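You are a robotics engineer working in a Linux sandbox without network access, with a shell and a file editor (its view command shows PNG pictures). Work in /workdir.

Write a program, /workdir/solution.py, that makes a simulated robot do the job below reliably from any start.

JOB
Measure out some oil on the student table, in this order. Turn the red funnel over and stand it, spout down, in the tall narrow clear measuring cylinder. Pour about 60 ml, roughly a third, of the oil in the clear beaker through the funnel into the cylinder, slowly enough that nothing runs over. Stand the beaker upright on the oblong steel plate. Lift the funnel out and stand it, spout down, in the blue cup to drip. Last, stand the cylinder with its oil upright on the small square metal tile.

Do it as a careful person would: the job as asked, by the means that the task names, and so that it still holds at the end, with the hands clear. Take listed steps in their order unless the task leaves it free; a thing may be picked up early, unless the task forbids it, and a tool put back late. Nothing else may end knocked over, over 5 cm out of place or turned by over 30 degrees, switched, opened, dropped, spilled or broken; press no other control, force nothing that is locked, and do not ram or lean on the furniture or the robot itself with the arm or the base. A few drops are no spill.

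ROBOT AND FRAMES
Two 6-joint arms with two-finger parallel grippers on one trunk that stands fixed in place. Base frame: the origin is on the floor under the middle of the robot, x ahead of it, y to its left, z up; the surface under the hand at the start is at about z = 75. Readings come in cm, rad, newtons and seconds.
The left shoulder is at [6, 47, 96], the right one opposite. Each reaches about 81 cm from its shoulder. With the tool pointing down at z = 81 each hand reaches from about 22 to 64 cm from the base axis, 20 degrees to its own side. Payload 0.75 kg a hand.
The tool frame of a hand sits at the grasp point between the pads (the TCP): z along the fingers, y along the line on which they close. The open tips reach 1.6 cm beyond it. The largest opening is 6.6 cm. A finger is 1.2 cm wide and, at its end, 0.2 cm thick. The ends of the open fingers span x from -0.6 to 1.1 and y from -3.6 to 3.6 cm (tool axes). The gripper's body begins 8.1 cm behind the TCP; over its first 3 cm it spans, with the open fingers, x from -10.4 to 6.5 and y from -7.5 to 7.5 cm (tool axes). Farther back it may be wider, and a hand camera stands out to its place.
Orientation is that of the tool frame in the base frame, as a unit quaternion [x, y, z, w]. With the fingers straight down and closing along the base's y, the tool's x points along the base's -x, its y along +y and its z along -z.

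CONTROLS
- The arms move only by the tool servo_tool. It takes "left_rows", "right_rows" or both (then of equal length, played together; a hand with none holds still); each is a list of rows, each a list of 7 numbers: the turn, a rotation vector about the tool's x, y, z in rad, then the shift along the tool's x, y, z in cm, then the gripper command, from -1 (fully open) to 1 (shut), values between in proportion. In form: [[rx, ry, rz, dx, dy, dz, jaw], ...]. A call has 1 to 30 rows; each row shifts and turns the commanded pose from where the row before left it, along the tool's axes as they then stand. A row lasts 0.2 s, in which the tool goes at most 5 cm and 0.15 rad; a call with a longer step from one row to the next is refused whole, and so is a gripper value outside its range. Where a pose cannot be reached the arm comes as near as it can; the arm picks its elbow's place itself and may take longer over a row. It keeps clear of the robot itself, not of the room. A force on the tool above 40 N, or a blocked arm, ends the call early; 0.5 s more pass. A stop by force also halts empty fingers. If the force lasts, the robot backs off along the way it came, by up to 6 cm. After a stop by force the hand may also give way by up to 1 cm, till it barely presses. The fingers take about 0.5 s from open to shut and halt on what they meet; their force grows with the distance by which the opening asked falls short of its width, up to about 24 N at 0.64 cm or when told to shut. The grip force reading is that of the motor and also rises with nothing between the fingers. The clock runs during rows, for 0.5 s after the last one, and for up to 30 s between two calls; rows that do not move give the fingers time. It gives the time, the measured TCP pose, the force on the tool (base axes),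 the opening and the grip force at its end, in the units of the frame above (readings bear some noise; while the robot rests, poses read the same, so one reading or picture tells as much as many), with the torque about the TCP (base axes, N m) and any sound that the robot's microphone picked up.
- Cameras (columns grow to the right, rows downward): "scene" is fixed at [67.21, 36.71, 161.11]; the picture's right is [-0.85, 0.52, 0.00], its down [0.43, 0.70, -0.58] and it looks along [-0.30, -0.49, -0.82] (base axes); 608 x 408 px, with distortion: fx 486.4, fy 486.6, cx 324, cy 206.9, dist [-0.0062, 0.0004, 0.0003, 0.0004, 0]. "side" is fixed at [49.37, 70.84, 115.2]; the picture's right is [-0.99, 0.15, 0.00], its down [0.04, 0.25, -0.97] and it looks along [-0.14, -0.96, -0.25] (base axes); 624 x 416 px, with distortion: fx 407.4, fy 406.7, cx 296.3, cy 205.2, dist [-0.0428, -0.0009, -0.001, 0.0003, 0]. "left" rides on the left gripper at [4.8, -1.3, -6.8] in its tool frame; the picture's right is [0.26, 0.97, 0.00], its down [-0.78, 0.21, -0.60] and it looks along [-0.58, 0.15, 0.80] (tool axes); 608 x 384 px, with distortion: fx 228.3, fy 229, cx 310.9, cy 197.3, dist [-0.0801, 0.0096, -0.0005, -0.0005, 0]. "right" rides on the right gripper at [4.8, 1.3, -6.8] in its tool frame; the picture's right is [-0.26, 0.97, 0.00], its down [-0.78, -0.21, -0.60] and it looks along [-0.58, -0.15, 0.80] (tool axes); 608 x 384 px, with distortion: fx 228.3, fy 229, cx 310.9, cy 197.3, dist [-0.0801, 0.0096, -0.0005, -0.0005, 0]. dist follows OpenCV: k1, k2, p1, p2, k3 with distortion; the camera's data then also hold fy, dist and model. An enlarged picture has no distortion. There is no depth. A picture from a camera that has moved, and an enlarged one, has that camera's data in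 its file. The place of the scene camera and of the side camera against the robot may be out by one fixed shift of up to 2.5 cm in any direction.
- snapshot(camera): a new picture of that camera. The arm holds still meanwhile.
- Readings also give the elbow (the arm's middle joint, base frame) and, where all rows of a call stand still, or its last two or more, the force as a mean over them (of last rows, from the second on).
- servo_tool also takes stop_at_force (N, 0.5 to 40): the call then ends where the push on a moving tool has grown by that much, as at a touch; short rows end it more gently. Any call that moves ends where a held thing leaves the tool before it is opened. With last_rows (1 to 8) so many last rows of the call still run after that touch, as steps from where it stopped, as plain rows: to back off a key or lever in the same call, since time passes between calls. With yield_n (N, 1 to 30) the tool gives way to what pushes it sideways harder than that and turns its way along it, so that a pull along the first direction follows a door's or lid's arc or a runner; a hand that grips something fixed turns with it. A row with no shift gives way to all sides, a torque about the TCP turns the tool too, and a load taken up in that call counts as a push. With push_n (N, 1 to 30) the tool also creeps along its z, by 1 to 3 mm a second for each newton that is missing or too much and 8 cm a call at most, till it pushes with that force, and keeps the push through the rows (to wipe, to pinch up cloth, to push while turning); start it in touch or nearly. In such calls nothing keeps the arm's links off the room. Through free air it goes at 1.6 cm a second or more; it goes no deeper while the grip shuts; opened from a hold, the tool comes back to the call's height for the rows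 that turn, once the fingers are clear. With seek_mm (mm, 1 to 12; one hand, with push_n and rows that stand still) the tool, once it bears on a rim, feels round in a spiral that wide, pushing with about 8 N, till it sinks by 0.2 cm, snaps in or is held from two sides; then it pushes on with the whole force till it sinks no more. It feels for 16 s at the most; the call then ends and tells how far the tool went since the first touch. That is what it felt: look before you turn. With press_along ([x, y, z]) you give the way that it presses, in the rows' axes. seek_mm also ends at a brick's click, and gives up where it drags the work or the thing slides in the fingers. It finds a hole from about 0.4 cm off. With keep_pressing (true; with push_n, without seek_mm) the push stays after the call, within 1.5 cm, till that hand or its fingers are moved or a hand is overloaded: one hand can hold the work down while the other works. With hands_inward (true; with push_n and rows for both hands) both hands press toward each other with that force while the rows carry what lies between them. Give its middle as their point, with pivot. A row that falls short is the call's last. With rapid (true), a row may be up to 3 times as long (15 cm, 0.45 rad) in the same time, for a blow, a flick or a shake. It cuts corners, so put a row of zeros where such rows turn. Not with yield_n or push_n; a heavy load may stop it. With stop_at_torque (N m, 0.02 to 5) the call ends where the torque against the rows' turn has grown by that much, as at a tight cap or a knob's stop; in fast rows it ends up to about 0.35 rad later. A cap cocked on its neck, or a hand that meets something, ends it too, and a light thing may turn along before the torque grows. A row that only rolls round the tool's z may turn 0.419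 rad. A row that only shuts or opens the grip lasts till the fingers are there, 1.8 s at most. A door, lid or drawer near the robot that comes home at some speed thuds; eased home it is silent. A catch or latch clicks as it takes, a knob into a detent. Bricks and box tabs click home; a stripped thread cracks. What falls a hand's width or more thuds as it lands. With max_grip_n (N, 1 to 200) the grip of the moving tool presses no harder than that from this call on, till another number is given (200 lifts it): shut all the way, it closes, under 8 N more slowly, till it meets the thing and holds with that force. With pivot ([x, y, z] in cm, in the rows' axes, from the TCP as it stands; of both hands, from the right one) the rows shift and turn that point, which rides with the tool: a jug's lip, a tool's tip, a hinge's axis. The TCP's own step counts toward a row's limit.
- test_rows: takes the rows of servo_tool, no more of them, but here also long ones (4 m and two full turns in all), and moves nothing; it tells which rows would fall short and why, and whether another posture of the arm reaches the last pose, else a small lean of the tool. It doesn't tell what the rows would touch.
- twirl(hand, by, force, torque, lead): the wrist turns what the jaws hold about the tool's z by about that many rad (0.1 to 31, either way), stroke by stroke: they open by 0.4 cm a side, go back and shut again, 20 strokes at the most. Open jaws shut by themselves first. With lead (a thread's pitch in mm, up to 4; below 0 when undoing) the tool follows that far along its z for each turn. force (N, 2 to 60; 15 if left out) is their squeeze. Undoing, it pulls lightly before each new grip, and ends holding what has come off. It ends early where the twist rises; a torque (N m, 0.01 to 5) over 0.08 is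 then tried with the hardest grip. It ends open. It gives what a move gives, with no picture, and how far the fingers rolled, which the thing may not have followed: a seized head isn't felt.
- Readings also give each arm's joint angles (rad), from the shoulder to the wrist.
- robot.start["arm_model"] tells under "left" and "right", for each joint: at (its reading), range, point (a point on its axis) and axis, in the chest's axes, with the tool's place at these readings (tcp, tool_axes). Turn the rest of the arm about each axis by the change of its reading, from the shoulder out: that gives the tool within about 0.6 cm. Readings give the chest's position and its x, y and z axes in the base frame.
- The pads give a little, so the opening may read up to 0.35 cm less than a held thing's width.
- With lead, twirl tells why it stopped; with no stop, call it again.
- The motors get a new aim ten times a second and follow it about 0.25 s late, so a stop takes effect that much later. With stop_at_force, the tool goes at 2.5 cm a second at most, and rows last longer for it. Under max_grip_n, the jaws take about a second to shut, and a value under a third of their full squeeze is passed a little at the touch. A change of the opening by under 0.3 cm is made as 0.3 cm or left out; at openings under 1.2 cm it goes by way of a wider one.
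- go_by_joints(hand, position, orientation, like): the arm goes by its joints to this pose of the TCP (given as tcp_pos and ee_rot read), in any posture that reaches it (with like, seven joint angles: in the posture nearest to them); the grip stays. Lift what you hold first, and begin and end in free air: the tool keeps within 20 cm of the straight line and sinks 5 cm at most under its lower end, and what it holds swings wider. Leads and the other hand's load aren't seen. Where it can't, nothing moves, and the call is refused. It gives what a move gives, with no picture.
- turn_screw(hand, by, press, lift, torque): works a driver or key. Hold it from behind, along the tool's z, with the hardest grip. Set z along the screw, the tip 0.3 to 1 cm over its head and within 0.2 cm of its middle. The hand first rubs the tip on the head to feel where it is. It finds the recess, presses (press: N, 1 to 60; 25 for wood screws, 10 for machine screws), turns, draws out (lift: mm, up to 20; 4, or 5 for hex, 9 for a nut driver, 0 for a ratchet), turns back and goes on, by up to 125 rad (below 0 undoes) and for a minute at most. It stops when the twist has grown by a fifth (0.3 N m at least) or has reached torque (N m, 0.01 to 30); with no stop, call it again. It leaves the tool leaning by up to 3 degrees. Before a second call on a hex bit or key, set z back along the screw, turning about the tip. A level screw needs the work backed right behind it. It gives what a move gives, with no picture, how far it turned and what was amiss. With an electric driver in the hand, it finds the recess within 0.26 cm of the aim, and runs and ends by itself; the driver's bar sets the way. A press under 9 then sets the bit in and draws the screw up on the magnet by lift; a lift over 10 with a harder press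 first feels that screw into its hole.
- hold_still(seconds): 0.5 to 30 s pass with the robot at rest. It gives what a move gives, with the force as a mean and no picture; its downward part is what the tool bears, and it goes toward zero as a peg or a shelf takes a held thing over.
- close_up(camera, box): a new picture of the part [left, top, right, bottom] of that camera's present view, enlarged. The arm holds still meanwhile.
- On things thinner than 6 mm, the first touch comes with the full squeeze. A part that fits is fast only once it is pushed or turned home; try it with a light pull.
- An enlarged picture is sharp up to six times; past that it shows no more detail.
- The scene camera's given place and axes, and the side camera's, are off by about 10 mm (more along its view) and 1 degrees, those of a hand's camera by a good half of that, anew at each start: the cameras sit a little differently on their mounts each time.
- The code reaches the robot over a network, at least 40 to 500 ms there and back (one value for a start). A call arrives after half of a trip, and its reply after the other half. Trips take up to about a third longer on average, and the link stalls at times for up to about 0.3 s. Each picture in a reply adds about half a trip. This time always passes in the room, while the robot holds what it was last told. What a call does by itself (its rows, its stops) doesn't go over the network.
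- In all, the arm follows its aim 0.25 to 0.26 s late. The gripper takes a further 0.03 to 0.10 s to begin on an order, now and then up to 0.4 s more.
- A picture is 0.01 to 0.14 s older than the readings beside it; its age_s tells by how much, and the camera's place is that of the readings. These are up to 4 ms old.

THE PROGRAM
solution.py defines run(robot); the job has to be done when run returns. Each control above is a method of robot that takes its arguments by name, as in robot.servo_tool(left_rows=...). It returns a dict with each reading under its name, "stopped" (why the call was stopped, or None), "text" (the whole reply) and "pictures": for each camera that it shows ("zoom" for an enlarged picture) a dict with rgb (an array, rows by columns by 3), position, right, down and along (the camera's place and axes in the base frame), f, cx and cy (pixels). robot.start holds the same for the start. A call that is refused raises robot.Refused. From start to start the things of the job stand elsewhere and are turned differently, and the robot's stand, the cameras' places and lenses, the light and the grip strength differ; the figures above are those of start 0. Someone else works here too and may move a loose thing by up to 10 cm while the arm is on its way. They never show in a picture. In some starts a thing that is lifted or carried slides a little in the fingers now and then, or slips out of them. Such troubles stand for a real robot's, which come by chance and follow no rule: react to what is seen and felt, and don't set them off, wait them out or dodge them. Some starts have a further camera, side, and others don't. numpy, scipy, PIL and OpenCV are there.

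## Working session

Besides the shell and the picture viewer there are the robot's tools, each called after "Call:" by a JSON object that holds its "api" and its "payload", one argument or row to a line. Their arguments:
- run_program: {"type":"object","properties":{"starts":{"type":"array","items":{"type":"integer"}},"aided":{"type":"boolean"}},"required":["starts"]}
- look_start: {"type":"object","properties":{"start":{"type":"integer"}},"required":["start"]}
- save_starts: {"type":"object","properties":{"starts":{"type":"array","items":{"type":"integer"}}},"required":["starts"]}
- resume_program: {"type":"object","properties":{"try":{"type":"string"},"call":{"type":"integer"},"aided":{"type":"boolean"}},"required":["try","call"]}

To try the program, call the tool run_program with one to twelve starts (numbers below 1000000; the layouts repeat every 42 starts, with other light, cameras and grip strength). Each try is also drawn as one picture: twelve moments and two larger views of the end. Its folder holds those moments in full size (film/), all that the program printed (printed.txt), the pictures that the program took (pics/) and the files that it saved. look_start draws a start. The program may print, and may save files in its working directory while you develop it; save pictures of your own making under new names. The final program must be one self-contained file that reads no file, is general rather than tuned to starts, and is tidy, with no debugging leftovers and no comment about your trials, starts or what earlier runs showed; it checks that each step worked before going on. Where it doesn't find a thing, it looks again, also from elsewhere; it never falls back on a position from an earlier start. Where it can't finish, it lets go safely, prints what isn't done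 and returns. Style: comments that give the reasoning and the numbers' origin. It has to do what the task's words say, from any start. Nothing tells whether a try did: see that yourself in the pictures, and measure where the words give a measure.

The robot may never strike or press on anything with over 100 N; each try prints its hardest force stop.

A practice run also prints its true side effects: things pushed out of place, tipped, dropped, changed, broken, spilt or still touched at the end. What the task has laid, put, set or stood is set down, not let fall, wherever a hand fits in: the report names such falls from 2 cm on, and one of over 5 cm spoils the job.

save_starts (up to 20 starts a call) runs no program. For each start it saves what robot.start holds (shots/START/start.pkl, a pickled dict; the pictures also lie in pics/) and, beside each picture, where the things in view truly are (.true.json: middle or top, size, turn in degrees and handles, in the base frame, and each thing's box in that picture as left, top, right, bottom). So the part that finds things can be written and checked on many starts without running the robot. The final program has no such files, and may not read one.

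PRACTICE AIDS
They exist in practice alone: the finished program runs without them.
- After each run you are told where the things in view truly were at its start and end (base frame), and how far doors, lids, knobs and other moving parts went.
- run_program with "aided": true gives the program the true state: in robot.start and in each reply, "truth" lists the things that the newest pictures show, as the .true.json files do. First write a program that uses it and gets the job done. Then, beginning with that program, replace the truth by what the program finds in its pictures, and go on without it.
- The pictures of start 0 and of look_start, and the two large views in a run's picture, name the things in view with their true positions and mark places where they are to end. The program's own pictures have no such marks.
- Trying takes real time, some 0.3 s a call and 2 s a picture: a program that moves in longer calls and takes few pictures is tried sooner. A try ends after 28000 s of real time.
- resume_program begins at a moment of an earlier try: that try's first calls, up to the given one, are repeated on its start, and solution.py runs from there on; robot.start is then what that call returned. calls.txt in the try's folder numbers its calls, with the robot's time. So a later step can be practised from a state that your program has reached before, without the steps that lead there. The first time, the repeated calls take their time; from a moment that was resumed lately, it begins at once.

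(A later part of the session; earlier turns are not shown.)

```bash
cd /workdir; cat src/p5_plan.py
```

```text
# ---------------------------------------------------------------------------
# Planning.  Joint angles here are the true ones: readings plus the offsets found.
# ---------------------------------------------------------------------------

HEADINGS = turn(Z, np.radians(np.arange(0, 360, 12)))
# The arms stand on a platform whose front edge and top are at about this x and z.
PLATFORM = (18.0, 83.5)
# Under this bend the wrist is near its singular posture, where small tool moves swing it round.
LEAST_BEND = 0.28
# How much a joint's travel counts in the length of a way.
JOINT_WEIGHT = np.array([1.0, 1.0, 0.8, 0.4, 0.5, 0.25])


class Grips:
    """The ways to hold a round thing from one side: tool poses in its frame, and how much each is disliked.

    opening is that of the fingers as they come, widths what they may read once shut, and level the
    last part of their way in, which is level instead of along the fingers.
    """

    def __init__(self, poses, penalties, opening, widths, level=0.0):
        self.poses, self.penalties = np.array(poses), np.array(penalties)
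        self.opening, self.widths, self.level = opening, widths, level

    def backed(self, T, distance):
        """The tool pose that far out of the grip T."""
        level = min(distance, self.level)
        return at(-level * unit(T[..., :3, 2] * [1, 1, 0])) @ T @ shift(z=level - distance)


def side_grips(heights, dips, best_dip, short=0.0, **sizes):
    """Grips from the side with the fingers sloping down."""
    pairs = list(itertools.product(heights, dips))
    return Grips([shift(z=height) @ aim(0.0, dip) @ shift(z=-short) for height, dip in pairs],
                 [2 * abs(dip - best_dip) for _, dip in pairs], **sizes)


def rim_grips(slants, **sizes):
    """Grips that pinch the funnel's wall just inside the rim, one finger in and one out."""
    # Pinched there, the wall lies 30.5 degrees off the axis.  A slant in its plane gives more reach.
    wall = shift(5.47, 0, 0.6) @ turn(Y, -np.radians(30.5)) @ turn(Z, np.pi / 2)
    pairs = list(itertools.product(slants, (0, np.pi)))
    return Grips([wall @ turn(Y, slant) @ shift(z=0.4) @ turn(Z, flip) for slant, flip in pairs],
                 [4 * slant ** 2 for slant, _ in pairs], **sizes)


BY_SPOUT = side_grips([10.0], [0.25, 0.4, 0.55, 0.7, 0.85], 0.45, 0.5, opening=4.0, widths=(0.7, 2.4))
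BY_RIM = rim_grips([-0.95, -0.7, -0.35, 0.0, 0.35, 0.7, 0.95], opening=2.6, widths=(0.1, 1.2))
# The beaker's top is as wide as the open hand and would wedge in it, so it is held near its foot.
BY_FOOT = side_grips([2.7], [0.5, 0.6, 0.7, 0.8], 0.5, opening=FULL_OPENING, widths=(5.6, 6.55), level=3.0)
BY_WAIST = side_grips([9.0, 12.0], [0.15, 0.3, 0.45, 0.6, 0.75], 0.4, opening=FULL_OPENING, widths=(4.0, 5.5))


def surface_spheres(name):
    """Points (as spheres of no size) over the outside of a round thing, about 2 cm apart."""
    top = PROFILE[name][-1, 0]
    rings = [ring(radius(name, z), z, np.linspace(0, 2 * np.pi, 4 + int(2 * radius(name, z)), endpoint=False))[0]
             for z in np.linspace(0, top, 2 + int(top / 3))]
    return np.pad(np.vstack(rings), ((0, 0), (0, 1)))


def travel(a, b):
    return length((a - b) * JOINT_WEIGHT)


def in_parts(function, stack):
    """Applies the function to a long stack a part at a time, to save memory."""
    return np.concatenate([function(part) for part in np.array_split(stack, 1 + len(stack) // 60)])


class Planner:
    """Judges postures of one arm among the things as they are now known, and finds ways between them."""

    def __init__(self, world, hand, readings, openings, rng):
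        self.world, self.hand, self.rng = world, hand, rng
        self.foot = world.foot(hand)
        self.opening = openings[hand]
        self.start = readings + world.offsets(hand)
        self.things = {name: world.pose(name) for name in world.anchor if world.holder.get(name) != hand}
        self.load = None
        for name, holder in world.holder.items():
            if holder == hand:
                self.load = name, invert(world.tool(hand)) @ world.pose(name)
        other = OTHER[hand]
        self.other_arm = arm_spheres(other, world.q[other] + world.offsets(other), openings[other])
        self.other_arm[:, :3] += world.foot(other)

    def joints(self, T, bend):
        return inverse(self.hand, at(-self.foot) @ T, bend)

    def tool(self, q):
        return at(self.foot) @ forward(self.hand, q)

    def spheres(self, q, opening):
        spheres = arm_spheres(self.hand, q, opening)
        spheres[..., :3] += self.foot
        return spheres

    def gap_to_things(self, spheres, names):
        gap = np.full(spheres.shape[:-2], 99.0)
        for name in names:
            points = apply(invert(self.things[name]), spheres[..., :3])
            distance = distance_to(name, points)
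            if name == "funnel":
                tabs = ring(TAB_MIDDLE, 0.0, self.world.tab_places()[::2])[0]
                distance = np.minimum(distance, length(points[..., None, :] - tabs).min(-1) - 0.8)
            gap = np.minimum(gap, (distance - spheres[..., 3]).min(-1))
        return gap

    def gap(self, q, opening=None, load=None, target=None, support=(), arms=True):
        """The least distance from arm and load to anything else, for a stack of postures.

        The fingers may touch the target, and the load may touch its supports.
        """
        spheres = self.spheres(q, self.opening if opening is None else opening)
        others = [name for name in self.things if name != target and (load is None or name != load[0])]
        gap = self.gap_to_things(spheres, others)
        if target in self.things:
            gap = np.minimum(gap, self.gap_to_things(spheres[..., 10:, :], [target]) + 1.0)
        if load is not None:
            carried = moved_spheres(self.tool(q) @ load[1], surface_spheres(load[0]))
            gap = np.minimum(gap, self.gap_to_things(carried, [name for name in others if name not in support]))
            if not support:
                gap = np.minimum(gap, carried[..., 2].min(-1) - TABLE)
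            spheres = np.concatenate([carried + [0, 0, 1.5 * bool(support), 0], spheres], -2)
        moving = spheres[..., :-4, :]  # the upper arm is always over the platform
        x, z, r = moving[..., 0], moving[..., 2], moving[..., 3]
        platform = np.hypot(np.maximum(x - PLATFORM[0], 0), np.maximum(z - PLATFORM[1], 0))
        gap = np.minimum(gap, (np.minimum(z - TABLE, platform) - r).min(-1))
        if arms:
            gap = np.minimum(gap, gap_between(spheres, self.other_arm) - 1.0)
        return gap

    def rate(self, poses, **options):
        """Rates short runs of tool poses (..., steps, 4, 4) for both wrist bends; the options are those of gap.

        Gives merits (2, ...), minus infinity for what cannot be done, and joint angles (2, ..., steps, 6).
        """
        q = np.array([self.joints(poses, bend) for bend in (1, -1)])
        room = np.minimum(joint_room(q), np.nan_to_num(np.abs(q[..., 4])) - LEAST_BEND).min(-1)
        smooth = np.nan_to_num(np.abs(np.diff(q, axis=-2))).max((-1, -2)) < 1.2
        good = (room > 0) & smooth
        merit = np.full(room.shape, -np.inf)
        if good.any():
            gap = in_parts(lambda runs: self.gap(runs, arms=False, **options).min(-1), q[good])
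            # Room to spare counts up to 4 cm and 0.25 rad; a rolled-over forearm is less stiff and sure.
            merit[good] = np.where(gap > 0.4, 3 * np.log(np.clip(gap, 0.4, 4) / 4), -np.inf) \
                + 8 * np.minimum(room[good] - 0.25, 0) - 0.3 * np.abs(q[good][..., 3]).max(-1)
        return merit, q

    def line(self, T):
        """Joint angles that take the tool straight to T."""
        begin = self.tool(self.start)
        step = to_six(invert(begin) @ T)
        count = 2 + int(max(length(step[:3]) / 0.7, length(step[3:]) / 0.04))
        return self.along(begin @ to_pose(np.linspace(0, 1, count)[1:, None] * step))

    def along(self, poses):
        path = self.joints(poses, np.sign(self.start[4]))
        # Corrections may use up a little of the room that the plan left.
        if joint_room(path).min() < -0.05 or np.abs(np.diff(np.vstack([self.start, path]), axis=0)).max() > 0.5:
            raise Trouble(f"the {self.hand} arm cannot go straight there")
        return path

    def way(self, goal, lean=None):
        """A free way to the posture goal, straight in the joints between via postures.

        With lean, the load's axis leans by that angle at the most beyond what it does at the ends.
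        """
        ends = np.array([self.start, goal])
        tools, end_gaps = self.tool(ends), self.gap(ends, load=self.load)
        if lean is not None:
            lean += np.arccos(np.abs((tools @ self.load[1])[:, 2, 2]).min().clip(0, 1))

        def free(q):
            # 3 cm from everything, except close to the two ends, which may be nearer than that.
            T = self.tool(q)
            away = length(T[:, None, :3, 3] - tools[:, :3, 3])
            ok = self.gap(q, load=self.load) > np.minimum((end_gaps - 0.3 + 0.15 * away).min(1), 3.0)
            return ok if lean is None else ok & (np.abs((T @ self.load[1])[:, 2, 2]) > np.cos(lean))

        def between(a, b):
            return np.linspace(a, b, 3 + int(travel(a, b) / 0.025))

        if free(between(*ends)).all():
            return self.past_singularity(ends)
        rng = self.rng
        share = np.clip(rng.uniform(-0.3, 1.3, (500, 1)), 0, 1)
        places = tools[0, :3, 3] + share * (tools[1, :3, 3] - tools[0, :3, 3])
        places += rng.normal(0, 1, (500, 3)) * rng.uniform(0, 9, (500, 1)) + rng.uniform(0, 24, (500, 1)) * UP
        poses = turn(Z, rng.normal(0, 0.35, 500)) @ tools[share.round().astype(int)[:, 0]]
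        poses[:, :3, 3] = places
        vias = np.vstack([self.joints(poses, 1), self.joints(poses, -1),
                          ends[0] + share * (ends[1] - ends[0]) + rng.normal(0, 0.25, (500, 6)) - [0, 0.3, 0, 0, 0, 0]])
        vias = rng.permutation(vias[joint_room(vias) > 0])
        nodes = np.vstack([ends, vias[in_parts(free, vias)][:160]])
        costs, checked = travel(nodes[:, None], nodes) + 0.1, set()
        for _ in range(900):
            distances, before = dijkstra(costs, indices=1, return_predecessors=True)
            if np.isinf(distances[0]):
                break
            chain = [0]
            while chain[-1] != 1:
                chain.append(before[chain[-1]])
            for a, b in zip(chain, chain[1:]):
                if (a, b) not in checked and not free(between(nodes[a], nodes[b])).all():
                    costs[a, b] = costs[b, a] = np.inf
                    break
                checked.add((a, b))
            else:
                return self.past_singularity(nodes[chain])
        raise Trouble(f"no free way for the {self.hand} arm")

    @staticmethod
    def past_singularity(corners):
        """Fills in a way; where the wrist is straight the forearm's roll waits, so the robot cannot mistake it."""
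        path = np.vstack([np.linspace(a, b, 60)[1:] for a, b in zip(corners, corners[1:])])
        steps = np.diff(np.vstack([corners[0], path]), axis=0)
        owed = 0.0
        for q, step in zip(path[:-1], steps):
            paid = -step[3] if abs(q[4]) < 0.12 else np.clip(owed, -0.03, 0.03)
            owed -= paid
            q[3] -= owed
            q[5] += owed  # the hand's own roll stands in for it meanwhile
        return np.clip(path, JOINT_LOW - 0.08, JOINT_HIGH + 0.08)

    def lookouts(self, points, busy, dips):
        """Postures from which this hand's camera sees the points past the other arm, and their merits.

        busy holds spheres for the other arm's coming postures; dips bounds how steeply to look down.
        """
        mount = self.world.mounts[self.hand]
        # The part of the picture that the fingers leave free lies 12 to 24 degrees off the tool's axis.
        heading, dip, distance, off = np.array(list(itertools.product(
            np.radians(np.arange(0, 360, 15)), np.linspace(*dips, 3), (26, 34, 44, 56), (0.21, 0.42)))).T
        eyes = points.mean(0) - distance[:, None] * aim(heading, dip)[:, :3, 2]
        poses = at(eyes) @ aim(heading, dip + off) @ at(-mount[:3, 3])
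        q = np.vstack([self.joints(poses, 1), self.joints(poses, -1)])
        q = q[(joint_room(q) > 0) & (np.abs(q[:, 4]) > 0.15) & (np.abs(q[:, 3]) < 2.0)]
        solids = [name for name in PROFILE if name in self.things
                  and distance_to(name, apply(invert(self.things[name]), points)).min() > 0.1]

        def merits(q):
            tools, spheres = self.tool(q), self.spheres(q, FULL_OPENING)
            eyes, local = (tools @ mount)[:, :3, 3], apply(invert(tools), points)
            image = apply(invert(mount), local)
            # The picture spans slopes of about 1.3 to each side and 0.85 up and down.
            seen = np.all(np.abs(image[..., :2]) < [1.1, 0.72] * image[..., 2:], -1)
            seen &= ~behind_fingers(mount[:3, 3], local, FULL_OPENING - 0.6) & ~behind_spheres(points, eyes, busy)
            sight = points[:, None] + unit(eyes[:, None] - points)[:, :, None] * np.arange(2.0, 26.0, 1.5)[:, None]
            for name in solids:
                seen &= distance_to(name, apply(invert(self.things[name]), sight)).min(2) > 0.3
            apart, lowest = gap_between(spheres, busy), (spheres[..., 2] - spheres[..., 3])[:, :-4].min(1)
            merit = (14 * seen.mean(1) - 0.06 * length(eyes - points.mean(0)) - 0.5 * travel(q, self.start)
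                     + 0.3 * np.minimum(apart, 14) + 0.3 * np.minimum(lowest, 96))  # over even the tallest thing
            # The hand also keeps away from the trunk.
            return np.where((apart > 5) & (self.gap(q, FULL_OPENING) > 4) & (tools[:, 0, 3] > PLATFORM[0]), merit, -np.inf)
        return q, in_parts(merits, q)
```

```bash
cd /workdir; cat src/p6_job.py
```

```text
# ---------------------------------------------------------------------------
# Moving and looking with both arms
# ---------------------------------------------------------------------------

# Hand poses high over the table (x, y toward the hand's side, z, heading, dip) that together show all of it.
OVERLOOKS = [(27, 12, 112, -0.1, 1.25), (48, 27, 110, -1.25, 1.1), (33, 28, 111, -0.7, 0.95)]
# The plainest things are fitted first: they fix the camera's pose for the faint ones.
PLAINEST_FIRST = ("cup", "funnel", "plate", "tile", "cylinder", "beaker")
# Doubts about a thing's pose that are tried in turn: as it was, nudged, and slid far in the fingers.
LOOSE = np.array([1.0, 1.0, 1.0, 0.16, 0.16, 0.0])
HELD_DOUBTS = (0.12 * LOOSE, 0.5 * LOOSE, 1.5 * LOOSE)
STANDING_DOUBTS = (0.06 * World.STANDING, 0.6 * World.STANDING)


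def raised(T, height):
    return shift(z=height) @ T


def overlook(hand, x, y, z, heading, dip):
    return inverse(hand, shift(x, SIDE[hand] * y, z) @ aim(SIDE[hand] * heading, dip), 1)


class Workplace:
    """The two arms, and what their cameras have shown of the table."""

    def __init__(self, robot):
        self.robot = robot
        self.arms = {hand: Arm(robot, hand) for hand in HANDS}
        self.world = World({hand: invert(forward(hand, arm.q)) @ camera_pose(robot.start["pictures"][hand])
                            for hand, arm in self.arms.items()})
        self.lost = set(THINGS)   # things that have to be looked for
        self.rechecked = set()    # things that were missed in passing, and then found where they had been
        self.rng = np.random.default_rng(0)
        self.whim = 0.0           # chance added to merits, so that a second try differs from the first
        self.sync()

    # -- moving --

    def sync(self):
        for hand, arm in self.arms.items():
            self.world.arm_at(hand, arm.q)

    def openings(self):
        return {hand: arm.opening for hand, arm in self.arms.items()}

    def free_hands(self):
        return [hand for hand in HANDS if hand not in self.world.holder.values()]

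    def planner(self, hand):
        self.sync()
        return Planner(self.world, hand, self.arms[hand].goal, self.openings(), self.rng)

    def ranked(self, merits):
        """The indices of the choices that can be done at all, best first."""
        merits = merits + self.whim * self.rng.standard_normal(merits.shape)
        order = np.argsort(-merits, axis=None)[:np.isfinite(merits).sum()][:300]
        return list(zip(*np.unravel_index(order, merits.shape)))

    def follow(self, hand, path, pace, settle=None):
        self.arms[hand].follow(path - self.world.offsets(hand), pace)
        if settle:
            self.arms[hand].settle(settle)
        self.sync()

    def go(self, hand, q, pace=1.0, lean=None):
        self.follow(hand, self.planner(hand).way(q, lean), pace)

    def go_near(self, hand, q, name, pace=1.0, lean=None):
        """Goes to a posture near a thing; the other hand sees that it is still there before the last 15 cm."""
        planner = self.planner(hand)
        path = planner.way(q, lean)
        places = planner.tool(path)[:, :3, 3]
        far = np.flatnonzero(length(places - places[-1]) > 15)
        if len(far) and far[-1] > 5:
            self.follow(hand, path[:far[-1]], pace)
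            path = path[far[-1]:]
        self.confirm([OTHER[hand]], name)
        self.follow(hand, path, pace)

    def glide(self, hand, T, pace=0.3, settle=None):
        self.follow(hand, self.planner(hand).line(T), pace, settle)

    def grip(self, hand, opening, rows=3):
        self.arms[hand].grip(opening, rows)
        self.sync()

    def tool(self, hand):
        """The true pose that the tool is being held at."""
        planner = self.planner(hand)
        return planner.tool(planner.start)

    def in_hand(self, name):
        return invert(self.world.tool(self.world.holder[name])) @ self.world.pose(name)

    def marks(self, name, T=None):
        """A few points on a thing that a watching hand should see."""
        T = self.world.pose(name) if T is None else T
        if name in SLAB:
            return apply(T, np.array(list(itertools.product((-1, 1), (-1, 1), (1,)))) * SLAB[name])
        return apply(T, np.vstack([ring(r, z, np.arange(4) * np.pi / 2)[0] for z, r in PROFILE[name][[0, -1]]]))

    def watch(self, hand, points, postures=(), dips=(0.5, 0.9), unlike=()):
        """Brings this hand to where it sees the points while the other goes through these postures.

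        unlike holds places that it has looked from already.
        """
        worker, planner = self.planner(OTHER[hand]), self.planner(hand)
        busy = worker.spheres(np.array([worker.start, *postures]), worker.opening).reshape(-1, 4)
        q, merits = planner.lookouts(points, busy, dips)
        for place in unlike:
            merits -= np.maximum(25 - length(planner.tool(q)[:, :3, 3] - place), 0) / 3
        for posture in [q[index] for index in self.ranked(merits)[:3]] + [overlook(hand, *OVERLOOKS[-1])]:
            try:
                path = planner.way(posture)
            except Trouble:
                continue
            return self.follow(hand, path, 1.0)
        raise Trouble(f"the {hand} hand finds no place to watch from")

    # -- looking --

    def view(self, hand, picture=None):
        if picture is None:
            picture = self.robot.snapshot(camera=hand)["pictures"][hand]
        return View(hand, picture, dict(self.world.q), self.openings(), self.world.mounts[hand])

    def sight(self, view, name):
        """Fits a thing in a view with the least doubt that explains the picture, and learns from it if it is good."""
        world, best = self.world, None
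        doubts = HELD_DOUBTS if name in world.holder else STANDING_DOUBTS
        if name == "funnel" and name not in world.holder and world.pose(name)[2, 2] < 0.9:
            doubts = HELD_DOUBTS[:2]  # anywhere but on its mouth it may rock
        for doubt in doubts:
            fit = world.fit(view, name, doubt)
            if best is None or fit.matched > best.matched + 4 and fit.quality > best.quality + 0.08:
                best = fit
            if best.share < 0.25 or best.quality > 0.8:
                break
        if best.good:
            world.accept(best)
            if name == "funnel":
                world.vote_on_tab(view)
        return best

    def look(self, *hands):
        """Takes a picture with each hand and updates what it shows; gives the things found and those clearly missing."""
        found, missing = set(), set()
        for hand in hands:
            view = self.view(hand)
            for name in sorted(PLAINEST_FIRST, key=self.world.holder.__contains__):
                if name not in self.lost:
                    fit = self.sight(view, name)
                    if fit.good:
                        found.add(name)
                    elif fit.share > 0.6 and fit.quality < 0.35:
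                        missing.add(name)
        return found, missing - found

    def confirm(self, hands, *names):
        """Looks with these hands, and ends the present plan unless the named things are seen and no other is gone."""
        places = {name: self.world.place(name) for name in names}
        found, missing = self.look(*hands)
        if set(names) - found and len(hands) == 1:
            found |= self.look(OTHER[hands[0]])[0]
        gone = (set(names) - found | missing - found - self.rechecked) - set(self.world.holder)
        self.lost |= gone
        if gone:
            raise Trouble(f"the {' and the '.join(sorted(gone))} is not seen in its place")
        for name in set(names) - set(self.world.holder):
            if length(self.world.place(name) - places[name]) > 2:
                raise Trouble(f"the {name} has been moved")

    def track(self, views, names, least=0.55):
        """Fits these things in pictures taken before, where they are clearly seen."""
        for view in views:
            for hand in HANDS:
                self.world.arm_at(hand, view.q[hand])
            for name in names:
                fit = self.world.fit(view, name)
                if fit.good and fit.quality > least:
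                    self.world.accept(fit)
                    if name == "funnel":
                        self.world.vote_on_tab(view)
            view.cache.clear()
        self.sync()

    def seat(self, support):
        """The pose of a thing that stands on the middle of a slab, or of the funnel in a vessel."""
        T = at(self.world.place(support))
        return raised(T, SLAB[support][2]) if support in SLAB else raised(T, FUNNEL_REST[support]) @ turn(Y, np.pi)

    def locate(self, views, name):
        """Looks for a thing all over the table in these pictures."""
        world = self.world
        last = world.pose(name) if name in world.anchor else None
        world.anchor.pop(name, None)
        known = [] if last is None else [last]
        if name == "funnel":
            known += [self.seat(vessel) for vessel in FUNNEL_REST if vessel in world.anchor]
        options = [(world.support(views, name, T[None], 1.0, 1.0)[0], T) for T in known] + world.candidates(views, name)
        if name == "funnel":
            options += world.candidates(views, name, fallen=True)

        def start_at(T):
            world.put(name, T, 0.5 * (LOOSE + 0.01 if name == "funnel" else World.STANDING))

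        def merit(option):
            start_at(option[1])
            fits = [fit for fit in (world.fit(view, name) for view in views) if fit.share > 0.3]
            return option[0] + sum(fit.matched for fit in fits) / (sum(fit.seen for fit in fits) + 30)
        merits = [merit(option) if option[0] > 0.1 else 0.0 for option in options]
        # Support and matched share add up to over 1 on the thing itself, and stay under 0.8 on anything else.
        if max(merits) < 0.85:
            world.anchor.pop(name, None)
            if last is not None:
                start_at(last)
            return
        start_at(options[np.argmax(merits)][1])
        if name == "funnel":
            world.tab_votes[:] = 0
        if name == "beaker" and last is None:
            world.gauge_beaker(views)
        self.track(views, [name])
        self.lost.discard(name)
        if last is not None and length(world.place(name) - last[:3, 3]) < 1.5:
            self.rechecked.add(name)

    def survey(self):
        """Finds the six things and the arms' errors from pictures taken high over the table."""
        world = self.world
        views = [self.view(hand, self.robot.start["pictures"][hand]) for hand in HANDS]
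        for hand, arm in self.arms.items():
            for number, pose in enumerate(OVERLOOKS):
                if number == 0:
                    arm.jump(overlook(hand, *pose))
                else:
                    arm.follow(overlook(hand, *pose)[None])
                self.sync()
                views.append(self.view(hand))
        self.track(views[:2], ["fingers"])
        # The funnel and the cup are plain to see in single pictures, and then tie the pictures together.
        for name in ("funnel", "cup"):
            found = [world.candidates([view], name)[0] for view in views]
            places = np.array([T[:3, 3] for _, T in found])
            agreeing = (length(places[:, None] - places) < 8) * np.array([max(support, 0.01) for support, _ in found]) ** 3
            weights = agreeing[agreeing.sum(1).argmax()]
            world.put(name, at(weights @ places / weights.sum()), World.STANDING * [4, 4, 1, 1, 1, 0.01])
        self.track(views + views, ["funnel", "cup"], 0.7)
        for name in PLAINEST_FIRST:
            if name in world.anchor and world.support(views, name, world.pose(name)[None], 1.0, 1.0)[0] > 0.4:
                self.lost.discard(name)
            else:
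                self.locate(views, name)

    def look_around(self):
        """Looks for the lost things from several new places, around where they last were."""
        world, views = self.world, []
        centres = [world.place(name) * [1, 1, 0] if name in world.anchor else [48, 4, 0] for name in self.lost]
        points = np.vstack([ring(10.0, TABLE + 4, np.arange(6) * np.pi / 3)[0] + centre for centre in centres])
        for hand in self.free_hands():
            places = []
            for _ in range(4 // len(self.free_hands())):
                self.watch(hand, points, dips=(0.65, 1.0), unlike=places)
                places.append(self.tool(hand)[:3, 3])
                views.append(self.view(hand))
        self.track(views, [name for name in PLAINEST_FIRST if name not in self.lost and name not in world.holder])
        for name in ("cup", "plate", "tile", "cylinder", "funnel", "beaker"):
            if name in self.lost:
                self.locate(views, name)
        if self.lost:
            raise Trouble(f"the {' and the '.join(sorted(self.lost))} cannot be found")
```

```bash
cd /workdir; cat src/p7_job.py
```

```text
# ---------------------------------------------------------------------------
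# The job
# ---------------------------------------------------------------------------

HOVER = 7.0  # how far back from a grip the hand stops to look
# How far a thing is raised to come free: the funnel's spout reaches 8.6 cm down into the cup.
LIFT = {"funnel": 10.0, "beaker": 4.5, "cylinder": 4.5}
WANTED = 60.0  # ml
POUR_TILTS = np.radians([0, 16, 32, 46, 58, 70])


class Job(Workplace):
    def __init__(self, robot):
        super().__init__(robot)
        self.grips = dict.fromkeys(HANDS, BY_WAIST)  # the kind of grip that each hand last went for
        self.oil = None     # ml in the beaker before pouring
        self.poured = 0.0
        self.pouring_over = False

    # -- rating picks and places, by (wrist bend, grip, heading) --

    def rate_picks(self, planner, name, grips):
        T = planner.things[name] @ HEADINGS @ grips.poses[:, None]
        merit, q = planner.rate(np.stack([grips.backed(T, HOVER), grips.backed(T, 3.0), T, raised(T, LIFT[name] / 2),
                                          raised(T, LIFT[name])], -3), opening=grips.opening, target=name)
        if grips is BY_RIM:
            merit[..., self.near_tab(bearing(HEADINGS[:, :3, 0]))] = -np.inf
        return merit - grips.penalties[:, None] - 0.2 * np.nan_to_num(travel(q[..., 0, :], planner.start)), q

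    def near_tab(self, angles):
        return np.abs(wrap(angles[:, None] - self.world.tab_places())).min(1) < 0.6

    def rate_places(self, hand, name, grips, goal, poses=None):
        """Rates setting a thing down at goal and drawing back; poses stand in for the grips' own."""
        planner = self.planner(hand)
        planner.things[name] = goal
        T = goal @ HEADINGS @ (grips.poses if poses is None else poses)[:, None]
        return planner.rate(np.stack([raised(T, LIFT[name]), raised(T, LIFT[name] / 2), T, grips.backed(T, 3.0),
                                      grips.backed(T, HOVER)], -3), opening=grips.opening, target=name)

    def rate_held_place(self, name, goal):
        hand = self.world.holder[name]
        merit, q = self.rate_places(hand, name, self.grips[hand], goal, invert(self.in_hand(name))[None])
        return merit - 0.7 * np.nan_to_num(travel(q[..., 0, :], self.planner(hand).start)), q

    # -- picking and placing --

    def pick(self, name, grips, outlook):
        """Lifts a thing.  outlook(hand) gives, for each grip, the merit of what is to follow with it."""
        hands = self.free_hands()
        rated = [self.rate_picks(self.planner(hand), name, grips) for hand in hands]
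        merits = np.array([merit + np.reshape(outlook(hand), (-1, 1)) for hand, (merit, _) in zip(hands, rated)])
        choices = self.ranked(merits)
        if not choices:
            raise Trouble(f"no hand can get at the {name}")
        which, bend, grip, heading = choices[0]
        hand, q = hands[which], rated[which][1][bend, grip, heading]
        self.watch(OTHER[hand], self.marks(name), q[:3])
        self.grip(hand, grips.opening)
        self.go_near(hand, q[0], name)
        self.close_in(hand, name, grips, HEADINGS[heading] @ grips.poses[grip])
        self.glide(hand, raised(self.tool(hand), LIFT[name]), 0.2)
        self.check_hold(name)

    def close_in(self, hand, name, grips, grip):
        """Brings the fingers onto a thing in three steps, aiming anew from a picture before each, and shuts them."""
        world = self.world
        self.grips[hand] = grips
        for back, within in ((4.7, 0.3), (2.4, 0.15)):
            self.confirm([hand], name)
            self.glide(hand, grips.backed(world.pose(name) @ grip, back), settle=within)
        self.look(hand)
        self.glide(hand, world.pose(name) @ grip, 0.12)
        self.grip(hand, 0.0, 5)
        if not self.holds(hand):
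            if name not in world.holder:
                self.lost.add(name)
            raise Trouble(f"the {name} is not between the fingers")
        world.hand_over(name, hand)
        world.loosen(name, 0.3 * LOOSE)  # the pads draw it into line

    def holds(self, hand):
        least, most = self.grips[hand].widths
        return least < self.arms[hand].opening < most

    def check_hold(self, name, *others):
        """Sees where a thing now sits in the fingers, since it may have slid or dropped, and that others are in place."""
        hand = self.world.holder[name]
        if not self.holds(hand):
            raise Trouble(f"the {name} has slipped out")
        self.confirm([hand, OTHER[hand]], *others)

    def set_down(self, name, support=None, spot=None):
        """Carries a held thing over its support, or a spot on the table, and sets it down there."""
        world = self.world
        hand = world.holder[name]
        grips, supports = self.grips[hand], [support] if support else []

        def goal():
            return self.seat(support) if support else spot
        merits, q = self.rate_held_place(name, goal())
        choices = self.ranked(merits)
        if not choices:
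            raise Trouble(f"the {name} cannot be brought to the {support or 'table'}")
        heading, q = HEADINGS[choices[0][2]], q[choices[0]]

        def tool_at(height):
            return raised(goal() @ heading @ invert(self.in_hand(name)), height)
        self.watch(OTHER[hand], np.vstack([self.marks(name, goal()), *map(self.marks, supports)]), q[:3], (0.4, 0.75))
        # A lean of 0.15 rad leaves the oil 2 cm under the beaker's rim.
        self.go_near(hand, q[0], support or name, 0.7, 0.15 if name in GLASSES else None)
        self.check_hold(name, *supports)
        self.glide(hand, tool_at(LIFT[name]), settle=0.3)
        self.glide(hand, tool_at(1.5), settle=0.15)
        self.check_hold(name)
        # Heights are known to about 2 mm: a glass is pressed that far home, the funnel settles by itself.
        self.glide(hand, tool_at(0.2 if name == "funnel" else -0.2), 0.08)
        self.let_go(name, goal() @ heading)

    def let_go(self, name, T):
        """Opens on a thing that stands at T, and sees it stay there as the fingers draw back."""
        world = self.world
        hand = world.holder[name]
        grips, pose = self.grips[hand], self.tool(hand)
        self.grip(hand, grips.opening, 5)
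        world.put(name, T, 0.2 * LOOSE if name == "funnel" else 0.3 * World.STANDING)
        if grips is BY_FOOT:
            # The open fingers barely clear the beaker.  If it comes along, it is slid back, and they go lower.
            for sink in (0.3, 0.7, 1.1):
                self.glide(hand, raised(pose, -sink), 0.1)
                self.glide(hand, raised(grips.backed(pose, 2.4), -sink), 0.1)
                if name in self.look(OTHER[hand], hand)[0] and length(world.place(name) - T[:3, 3]) < 1.3:
                    break
                world.put(name, T, 0.3 * World.STANDING)
            else:
                self.glide(hand, grips.backed(pose, 3.0), 0.1)
        self.glide(hand, grips.backed(pose, HOVER), 0.2)
        self.confirm([OTHER[hand]], name)
        self.grip(hand, FULL_OPENING)

    def move(self, name, grips, support=None, spot=None):
        """Stands a glass on a slab or at a spot."""
        if name not in self.world.holder:
            goal = self.seat(support) if support else spot
            self.pick(name, grips, lambda hand: self.rate_places(hand, name, grips, goal)[0].max((0, 2)))
        self.set_down(name, support, spot)

    def free_spots(self, name):
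        """Places on the bare table among the things of the job, where nothing else lies, nearest first."""
        world = self.world
        spots = np.array([[x, y, TABLE] for x in range(28, 60, 2) for y in range(-14, 30, 2)], float)
        things = [other for other in world.anchor if other not in world.holder]
        hull = cv2.convexHull(np.float32([world.place(other)[:2] for other in things]))
        room = np.min([distance_to(other, apply(invert(world.pose(other)), spots)) - (2 if other in SLAB else 6)
                       for other in things if other != name], 0)
        inside = np.array([cv2.pointPolygonTest(hull, tuple(spot[:2]), True) for spot in spots])
        spots = spots[(room > PROFILE[name][0, 1]) & (inside > -3)]
        return at(spots[np.argsort(length(spots - world.place(name)))])

    # -- the funnel --

    def funnel_into(self, vessel):
        world = self.world

        def seats(hand):
            # A hand that cannot reach the vessel can still pass the funnel on, at a cost.
            return np.maximum(self.rate_places(hand, "funnel", BY_RIM, self.seat(vessel))[0].max((0, 2)), -20)
        if "funnel" not in world.holder:
            if world.pose("funnel")[2, 2] > 0.8:
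                # On its mouth it offers only the spout, but fingers on the spout cannot enter the
                # vessel, so the other hand will take it over by the rim.
                self.pick("funnel", BY_SPOUT, lambda hand: seats(OTHER[hand]).max())
            else:
                self.pick("funnel", BY_RIM, seats)
        for _ in range(2):
            giver = world.holder["funnel"]
            if self.grips[giver] is BY_SPOUT or not self.ranked(self.rate_held_place("funnel", self.seat(vessel))[0]):
                self.pass_funnel(giver, seats(OTHER[giver]))
        self.set_down("funnel", vessel)

    def pass_funnel(self, giver, outlook):
        """The other hand takes the funnel over by its rim, in the air; outlook holds a merit for each grip."""
        world, taker, rng, count = self.world, OTHER[giver], self.rng, 5000
        give, take, grips = self.planner(giver), self.planner(taker), self.grips[giver]
        take.things.pop("funnel")
        # The funnel is shown mouth up, leaning toward the taker, in the space between the two arms.
        places = rng.uniform([27, -8, 108], [45, 12, 122], (count, 3)) * [1, SIDE[taker], 1]
        toward = bearing(SHOULDER[taker] - places) + rng.uniform(-0.8, 0.8, count)
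        lean, spin = rng.uniform(0, 0.9 if grips is BY_SPOUT else 0.3, count), rng.uniform(-np.pi, np.pi, count)
        shown = at(places) @ turn(Z, toward) @ turn(Y, lean) @ turn(X, np.pi) @ turn(Z, spin)
        held = shown @ invert(self.in_hand("funnel"))
        merit_a, qa = give.rate(np.stack([held, grips.backed(held, HOVER)], 1), opening=grips.opening)
        around, which = rng.uniform(-0.9, 0.9, count), rng.integers(len(BY_RIM.poses), size=count)
        pinch = turn(Z, around - spin) @ BY_RIM.poses[which]
        merit_b, qb = take.rate(np.stack([BY_RIM.backed(shown @ pinch, HOVER), shown @ pinch], 1), opening=BY_RIM.opening)
        merit_a -= 0.4 * np.nan_to_num(travel(qa[..., 0, :], give.start))
        merit_b -= 0.4 * np.nan_to_num(travel(qb[..., 0, :], take.start))
        qa, qb = qa[merit_a.argmax(0), np.arange(count)], qb[merit_b.argmax(0), np.arange(count)]
        merits = merit_a.max(0) + merit_b.max(0) + (outlook - BY_RIM.penalties)[which]
        merits -= 3 * np.abs(np.sin(lean) * np.sin(around))  # its weight should not twist the pinch
        merits[self.near_tab(around - spin)] = -np.inf
        for best, in self.ranked(merits):
            if gap_between(give.spheres(qa[best, 0], grips.opening), take.spheres(qb[best, 1], BY_RIM.opening)) > 3:
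                break
        else:
            raise Trouble("no way to hand the funnel over")
        self.watch(taker, apply(shown[best], surface_spheres("funnel")[::5, :3]), [qa[best, 0]], (0.0, 0.6))
        self.go(giver, qa[best, 0])
        self.check_hold("funnel")
        self.grip(taker, BY_RIM.opening)
        slid = at(world.place("funnel") - shown[best, :3, 3]) @ shown[best] @ invert(world.pose("funnel"))
        if length(world.place("funnel") - places[best]) > 3 or length(to_six(slid)[3:]) > 0.25:
            raise Trouble("the funnel has slid in the fingers")
        self.go(taker, qb[best, 0])
        self.close_in(taker, "funnel", BY_RIM, pinch[best])
        self.draw_back(giver)
        self.check_hold("funnel")

    def draw_back(self, hand):
        """Opens a hand and takes it back along the way it came."""
        grips = self.grips[hand]
        self.grip(hand, grips.opening)
        self.glide(hand, grips.backed(self.tool(hand), HOVER))
        self.grip(hand, FULL_OPENING)

    # -- pouring --

    @staticmethod
    def pour_poses(mouth, heading, tilts):
        """Beaker poses that pour along heading (a turn about z) into the funnel whose mouth is at that place."""
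        # Slow oil runs back 2 to 3 cm along the glass, so the lip is held only 1 cm short of the
        # axis; and as low as lets the wall, with a finger under it, pass over the rim.
        height = np.minimum(9 * np.cos(tilts), 4.8 / np.tan(np.maximum(tilts, 0.01))) + 2.4
        return at(mouth) @ heading @ shift(-1.0, 0, height) @ turn(Y, tilts) @ shift(-radius("beaker", 9.0), 0, -9.0)

    def rate_pours(self, hand, poses, cylinder):
        """Merits (bend, grip, twist, heading), postures and twists of pouring into a cylinder with that pose."""
        planner = self.planner(hand)
        funnel = raised(cylinder, FUNNEL_REST["cylinder"]) @ turn(Y, np.pi)
        if not self.rests("funnel", "cylinder"):
            planner.things.update(cylinder=cylinder, funnel=funnel)
        planner.things.pop("beaker", None)
        angles = np.radians([-120, -90, -60, -30, 30, 60, 90, 120])
        beaker, twists = self.pour_poses(funnel[:3, 3], HEADINGS[:, None], POUR_TILTS), turn(Z, angles)
        merit, q = planner.rate(beaker @ (twists @ poses[:, None])[:, :, None, None], opening=6.3)
        merit[..., planner.gap_to_things(moved_spheres(beaker, surface_spheres("beaker")), ["funnel"]).min(1) < 0.8] = -np.inf
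        # Poured by rolling the hand, the oil's weight cannot swing the beaker about the pads.
        return merit - 1.5 * np.abs(np.cos(angles))[:, None], q, twists

    def bring_cylinder_near(self):
        """Stands the cylinder nearer if the hand that serves the beaker and the plate cannot pour into it."""
        world = self.world
        hand = min(HANDS, key=lambda h: max(length(world.place(name) - SHOULDER[h]) for name in ("beaker", "plate")))

        def merit(T):
            return self.rate_pours(hand, BY_FOOT.poses[::2], T)[0].max()
        if "cylinder" not in world.holder and merit(at(world.place("cylinder"))) > -7:
            return
        # Pouring is easy up to 64 cm from the shoulder.
        spots = [T for T in self.free_spots("cylinder") if length((T[:3, 3] - SHOULDER[hand])[:2]) < 64][:24:2]
        if not spots:
            raise Trouble("no room to stand the cylinder within reach")
        self.move("cylinder", BY_WAIST, spot=max(spots, key=lambda T: merit(T) - 0.1 * length(T[:3, 3] - world.place("cylinder"))))

    def pour(self):
        world = self.world
        cylinder = at(world.place("cylinder"))
        if "beaker" not in world.holder:
            self.pick("beaker", BY_FOOT, lambda hand: self.rate_pours(hand, BY_FOOT.poses, cylinder)[0].max((0, 2, 3))
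                      + self.rate_places(hand, "beaker", BY_FOOT, self.seat("plate"))[0].max((0, 2)))
        hand = world.holder["beaker"]
        grip = invert(self.in_hand("beaker"))
        facing = turn(Z, -bearing(grip[:3, 2]))
        merits, q, twists = self.rate_pours(hand, (facing @ grip)[None], cylinder)
        choices = self.ranked(merits - 0.5 * np.nan_to_num(travel(q[..., 0, :], self.planner(hand).start)))
        if not choices:
            raise Trouble("the beaker cannot be tipped over the funnel")
        spin, heading, q = twists[choices[0][2]] @ facing, HEADINGS[choices[0][3]], q[choices[0]]
        foot = self.marks("cylinder")[:4]
        gauge = np.vstack([foot, foot + 7 * UP])
        # What matters most to see is the oil's level, so its marks count twice.
        self.watch(OTHER[hand], np.vstack([gauge, gauge, self.marks("funnel")[:4], self.marks(
            "beaker", self.pour_poses(world.place("funnel"), heading, 0.0))[::2]]), q, (0.25, 0.55))
        self.go_near(hand, q[0], "funnel", 0.6, 0.15)
        self.check_hold("beaker", "funnel", "cylinder")
        self.dose(hand, heading, spin)

    def dose(self, hand, heading, spin):
        """Tips the beaker step by step, while the other hand reads the oil's level in enlarged pictures."""
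        world, other, tilt = self.world, OTHER[hand], 0.0

        def tool_at(tilts):
            return self.pour_poses(world.place("funnel"), heading, tilts) @ spin @ invert(self.in_hand("beaker"))

        def tip(goal, pace):
            nonlocal tilt
            path = self.planner(hand).along(tool_at(np.linspace(tilt, goal, 2 + int(abs(goal - tilt) / 0.02))[1:]))
            tilt = goal
            self.follow(hand, path, pace)
        view, foot = self.view(other), self.marks("cylinder")[:4]
        corners = view.project(apply(invert(world.camera(view)), np.vstack([foot - UP, foot + 11 * UP])))
        box = np.append(np.maximum(corners.min(0) - 8, 0), np.minimum(corners.max(0) + 8, view.rgb.shape[1::-1]))

        def zoom():
            return self.view(other, self.robot.close_up(camera=other, box=box.astype(int).tolist())["pictures"]["zoom"])
        self.glide(hand, tool_at(0.0), settle=0.3)
        tip(0.4, 0.3)  # even a beaker 0.85 full holds its oil up to here
        before, known = zoom(), max(world.fill["cylinder"], FLOOR)
        self.sight(before, "cylinder")
        seen_from = invert(world.camera(before)) @ world.pose("cylinder")
        if self.oil is None:
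            self.oil = np.interp(world.fill["beaker"], LEVELS, volumes("beaker"))

        def measure():
            world.fill["cylinder"] = oil_level(before, zoom(), seen_from, known)
            self.poured = np.interp(world.fill["cylinder"] - MENISCUS, LEVELS, volumes("cylinder"))
        try:
            tilts = np.linspace(1.4, 0.1, 131)
            # The beaker's own level, good to 20 ml, ends the pour should the cylinder's fail to show.
            while self.poured < WANTED - 3 and beaker_holds(tilt) > max(self.oil - WANTED - 30, 25):
                # No step can overshoot: it frees 30 ml at the most, and less than is still missing.
                step = min(30.0, 0.9 * (WANTED - self.poured))
                tip(np.interp(beaker_holds(tilt) - step, beaker_holds(tilts), tilts), 0.1)
                for _ in range(5):
                    last = self.poured
                    self.robot.hold_still(seconds=4.0)
                    measure()
                    if self.poured < last + 3 or self.poured > WANTED - 3:
                        break
        finally:
            if self.holds(hand):
                world.fill["beaker"] = min(world.fill["beaker"], np.interp(beaker_holds(tilt), volumes("beaker"), LEVELS))
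                self.glide(hand, tool_at(max(tilt - 0.2, 0.0)), 0.3)
                tilt = max(tilt - 0.2, 0.0)
                tip(0.0, 0.3)
        self.robot.hold_still(seconds=4.0)  # the funnel drains
        measure()
        self.pouring_over = True

    # -- the whole --

    def rests(self, name, support):
        """Whether the thing was last seen standing on the slab or in the vessel."""
        world = self.world
        if {name, support} & (self.lost | set(world.holder)):
            return False
        T, seat = world.pose(name), self.seat(support)
        return length(T[:3, 3] - seat[:3, 3]) < (1.4 if support in SLAB else 2.5) and T[2, 2] * seat[2, 2] > 0.9

    def set_up(self):
        if "funnel" not in self.world.holder:
            self.bring_cylinder_near()
        self.funnel_into("cylinder")

    def steps_left(self):
        """What is still to do, in its order, as words and the method that does it."""
        steps = [
            (self.pouring_over or self.rests("funnel", "cylinder"), "stand the funnel in the cylinder", self.set_up),
            (self.pouring_over, "pour the oil", self.pour),
            (self.rests("beaker", "plate"), "stand the beaker on the plate", lambda: self.move("beaker", BY_FOOT, "plate")),
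            (self.rests("funnel", "cup"), "stand the funnel in the cup", lambda: self.funnel_into("cup")),
            (self.rests("cylinder", "tile"), "stand the cylinder on the tile", lambda: self.move("cylinder", BY_WAIST, "tile"))]
        return [step[1:] for step in steps if not step[0]]

    def recover(self):
        """After a trouble: notes what has dropped, draws empty hands back and finds what is lost."""
        world = self.world
        self.sync()
        for name, hand in list(world.holder.items()):
            if not self.holds(hand):
                world.hand_over(name, None)
                self.lost.add(name)
        for hand in self.free_hands():
            planner = self.planner(hand)
            if planner.gap(planner.start) < 1.5:
                self.draw_back(hand)
            self.grip(hand, FULL_OPENING)
        if self.lost:
            self.look_around()
        for name in world.holder:
            self.check_hold(name)

    def stand_clear(self):
        """Takes the empty hands up and away, and looks the table over from there."""
        for hand in self.free_hands():
            self.go(hand, overlook(hand, *OVERLOOKS[-1]))
        self.confirm(HANDS)

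    def put_away(self):
        """Lets go of whatever is held, where it can stand."""
        for name, hand in list(self.world.holder.items()):
            places = [dict(spot=spot) for spot in self.free_spots(name)[:40:8]]
            if name == "funnel":
                places = places if self.grips[hand] is BY_SPOUT else [dict(support=vessel) for vessel in FUNNEL_REST]
            for place in places:
                if name not in self.world.holder or self.attempt(lambda: self.set_down(name, **place)):
                    break

    def attempt(self, action):
        """Tells whether the action went through."""
        try:
            action()
            return True
        except (Trouble, self.robot.Refused) as trouble:
            print(f"Trouble: {trouble}")
            return False

    def run(self):
        troubles, calm = 0, self.attempt(self.survey) and not self.lost
        for _ in range(40):
            steps = self.steps_left()
            calm = self.attempt(self.recover if not calm else steps[0][1] if steps else self.stand_clear) \
                and (calm or True)
            if calm and not steps and not self.steps_left():
                break
```

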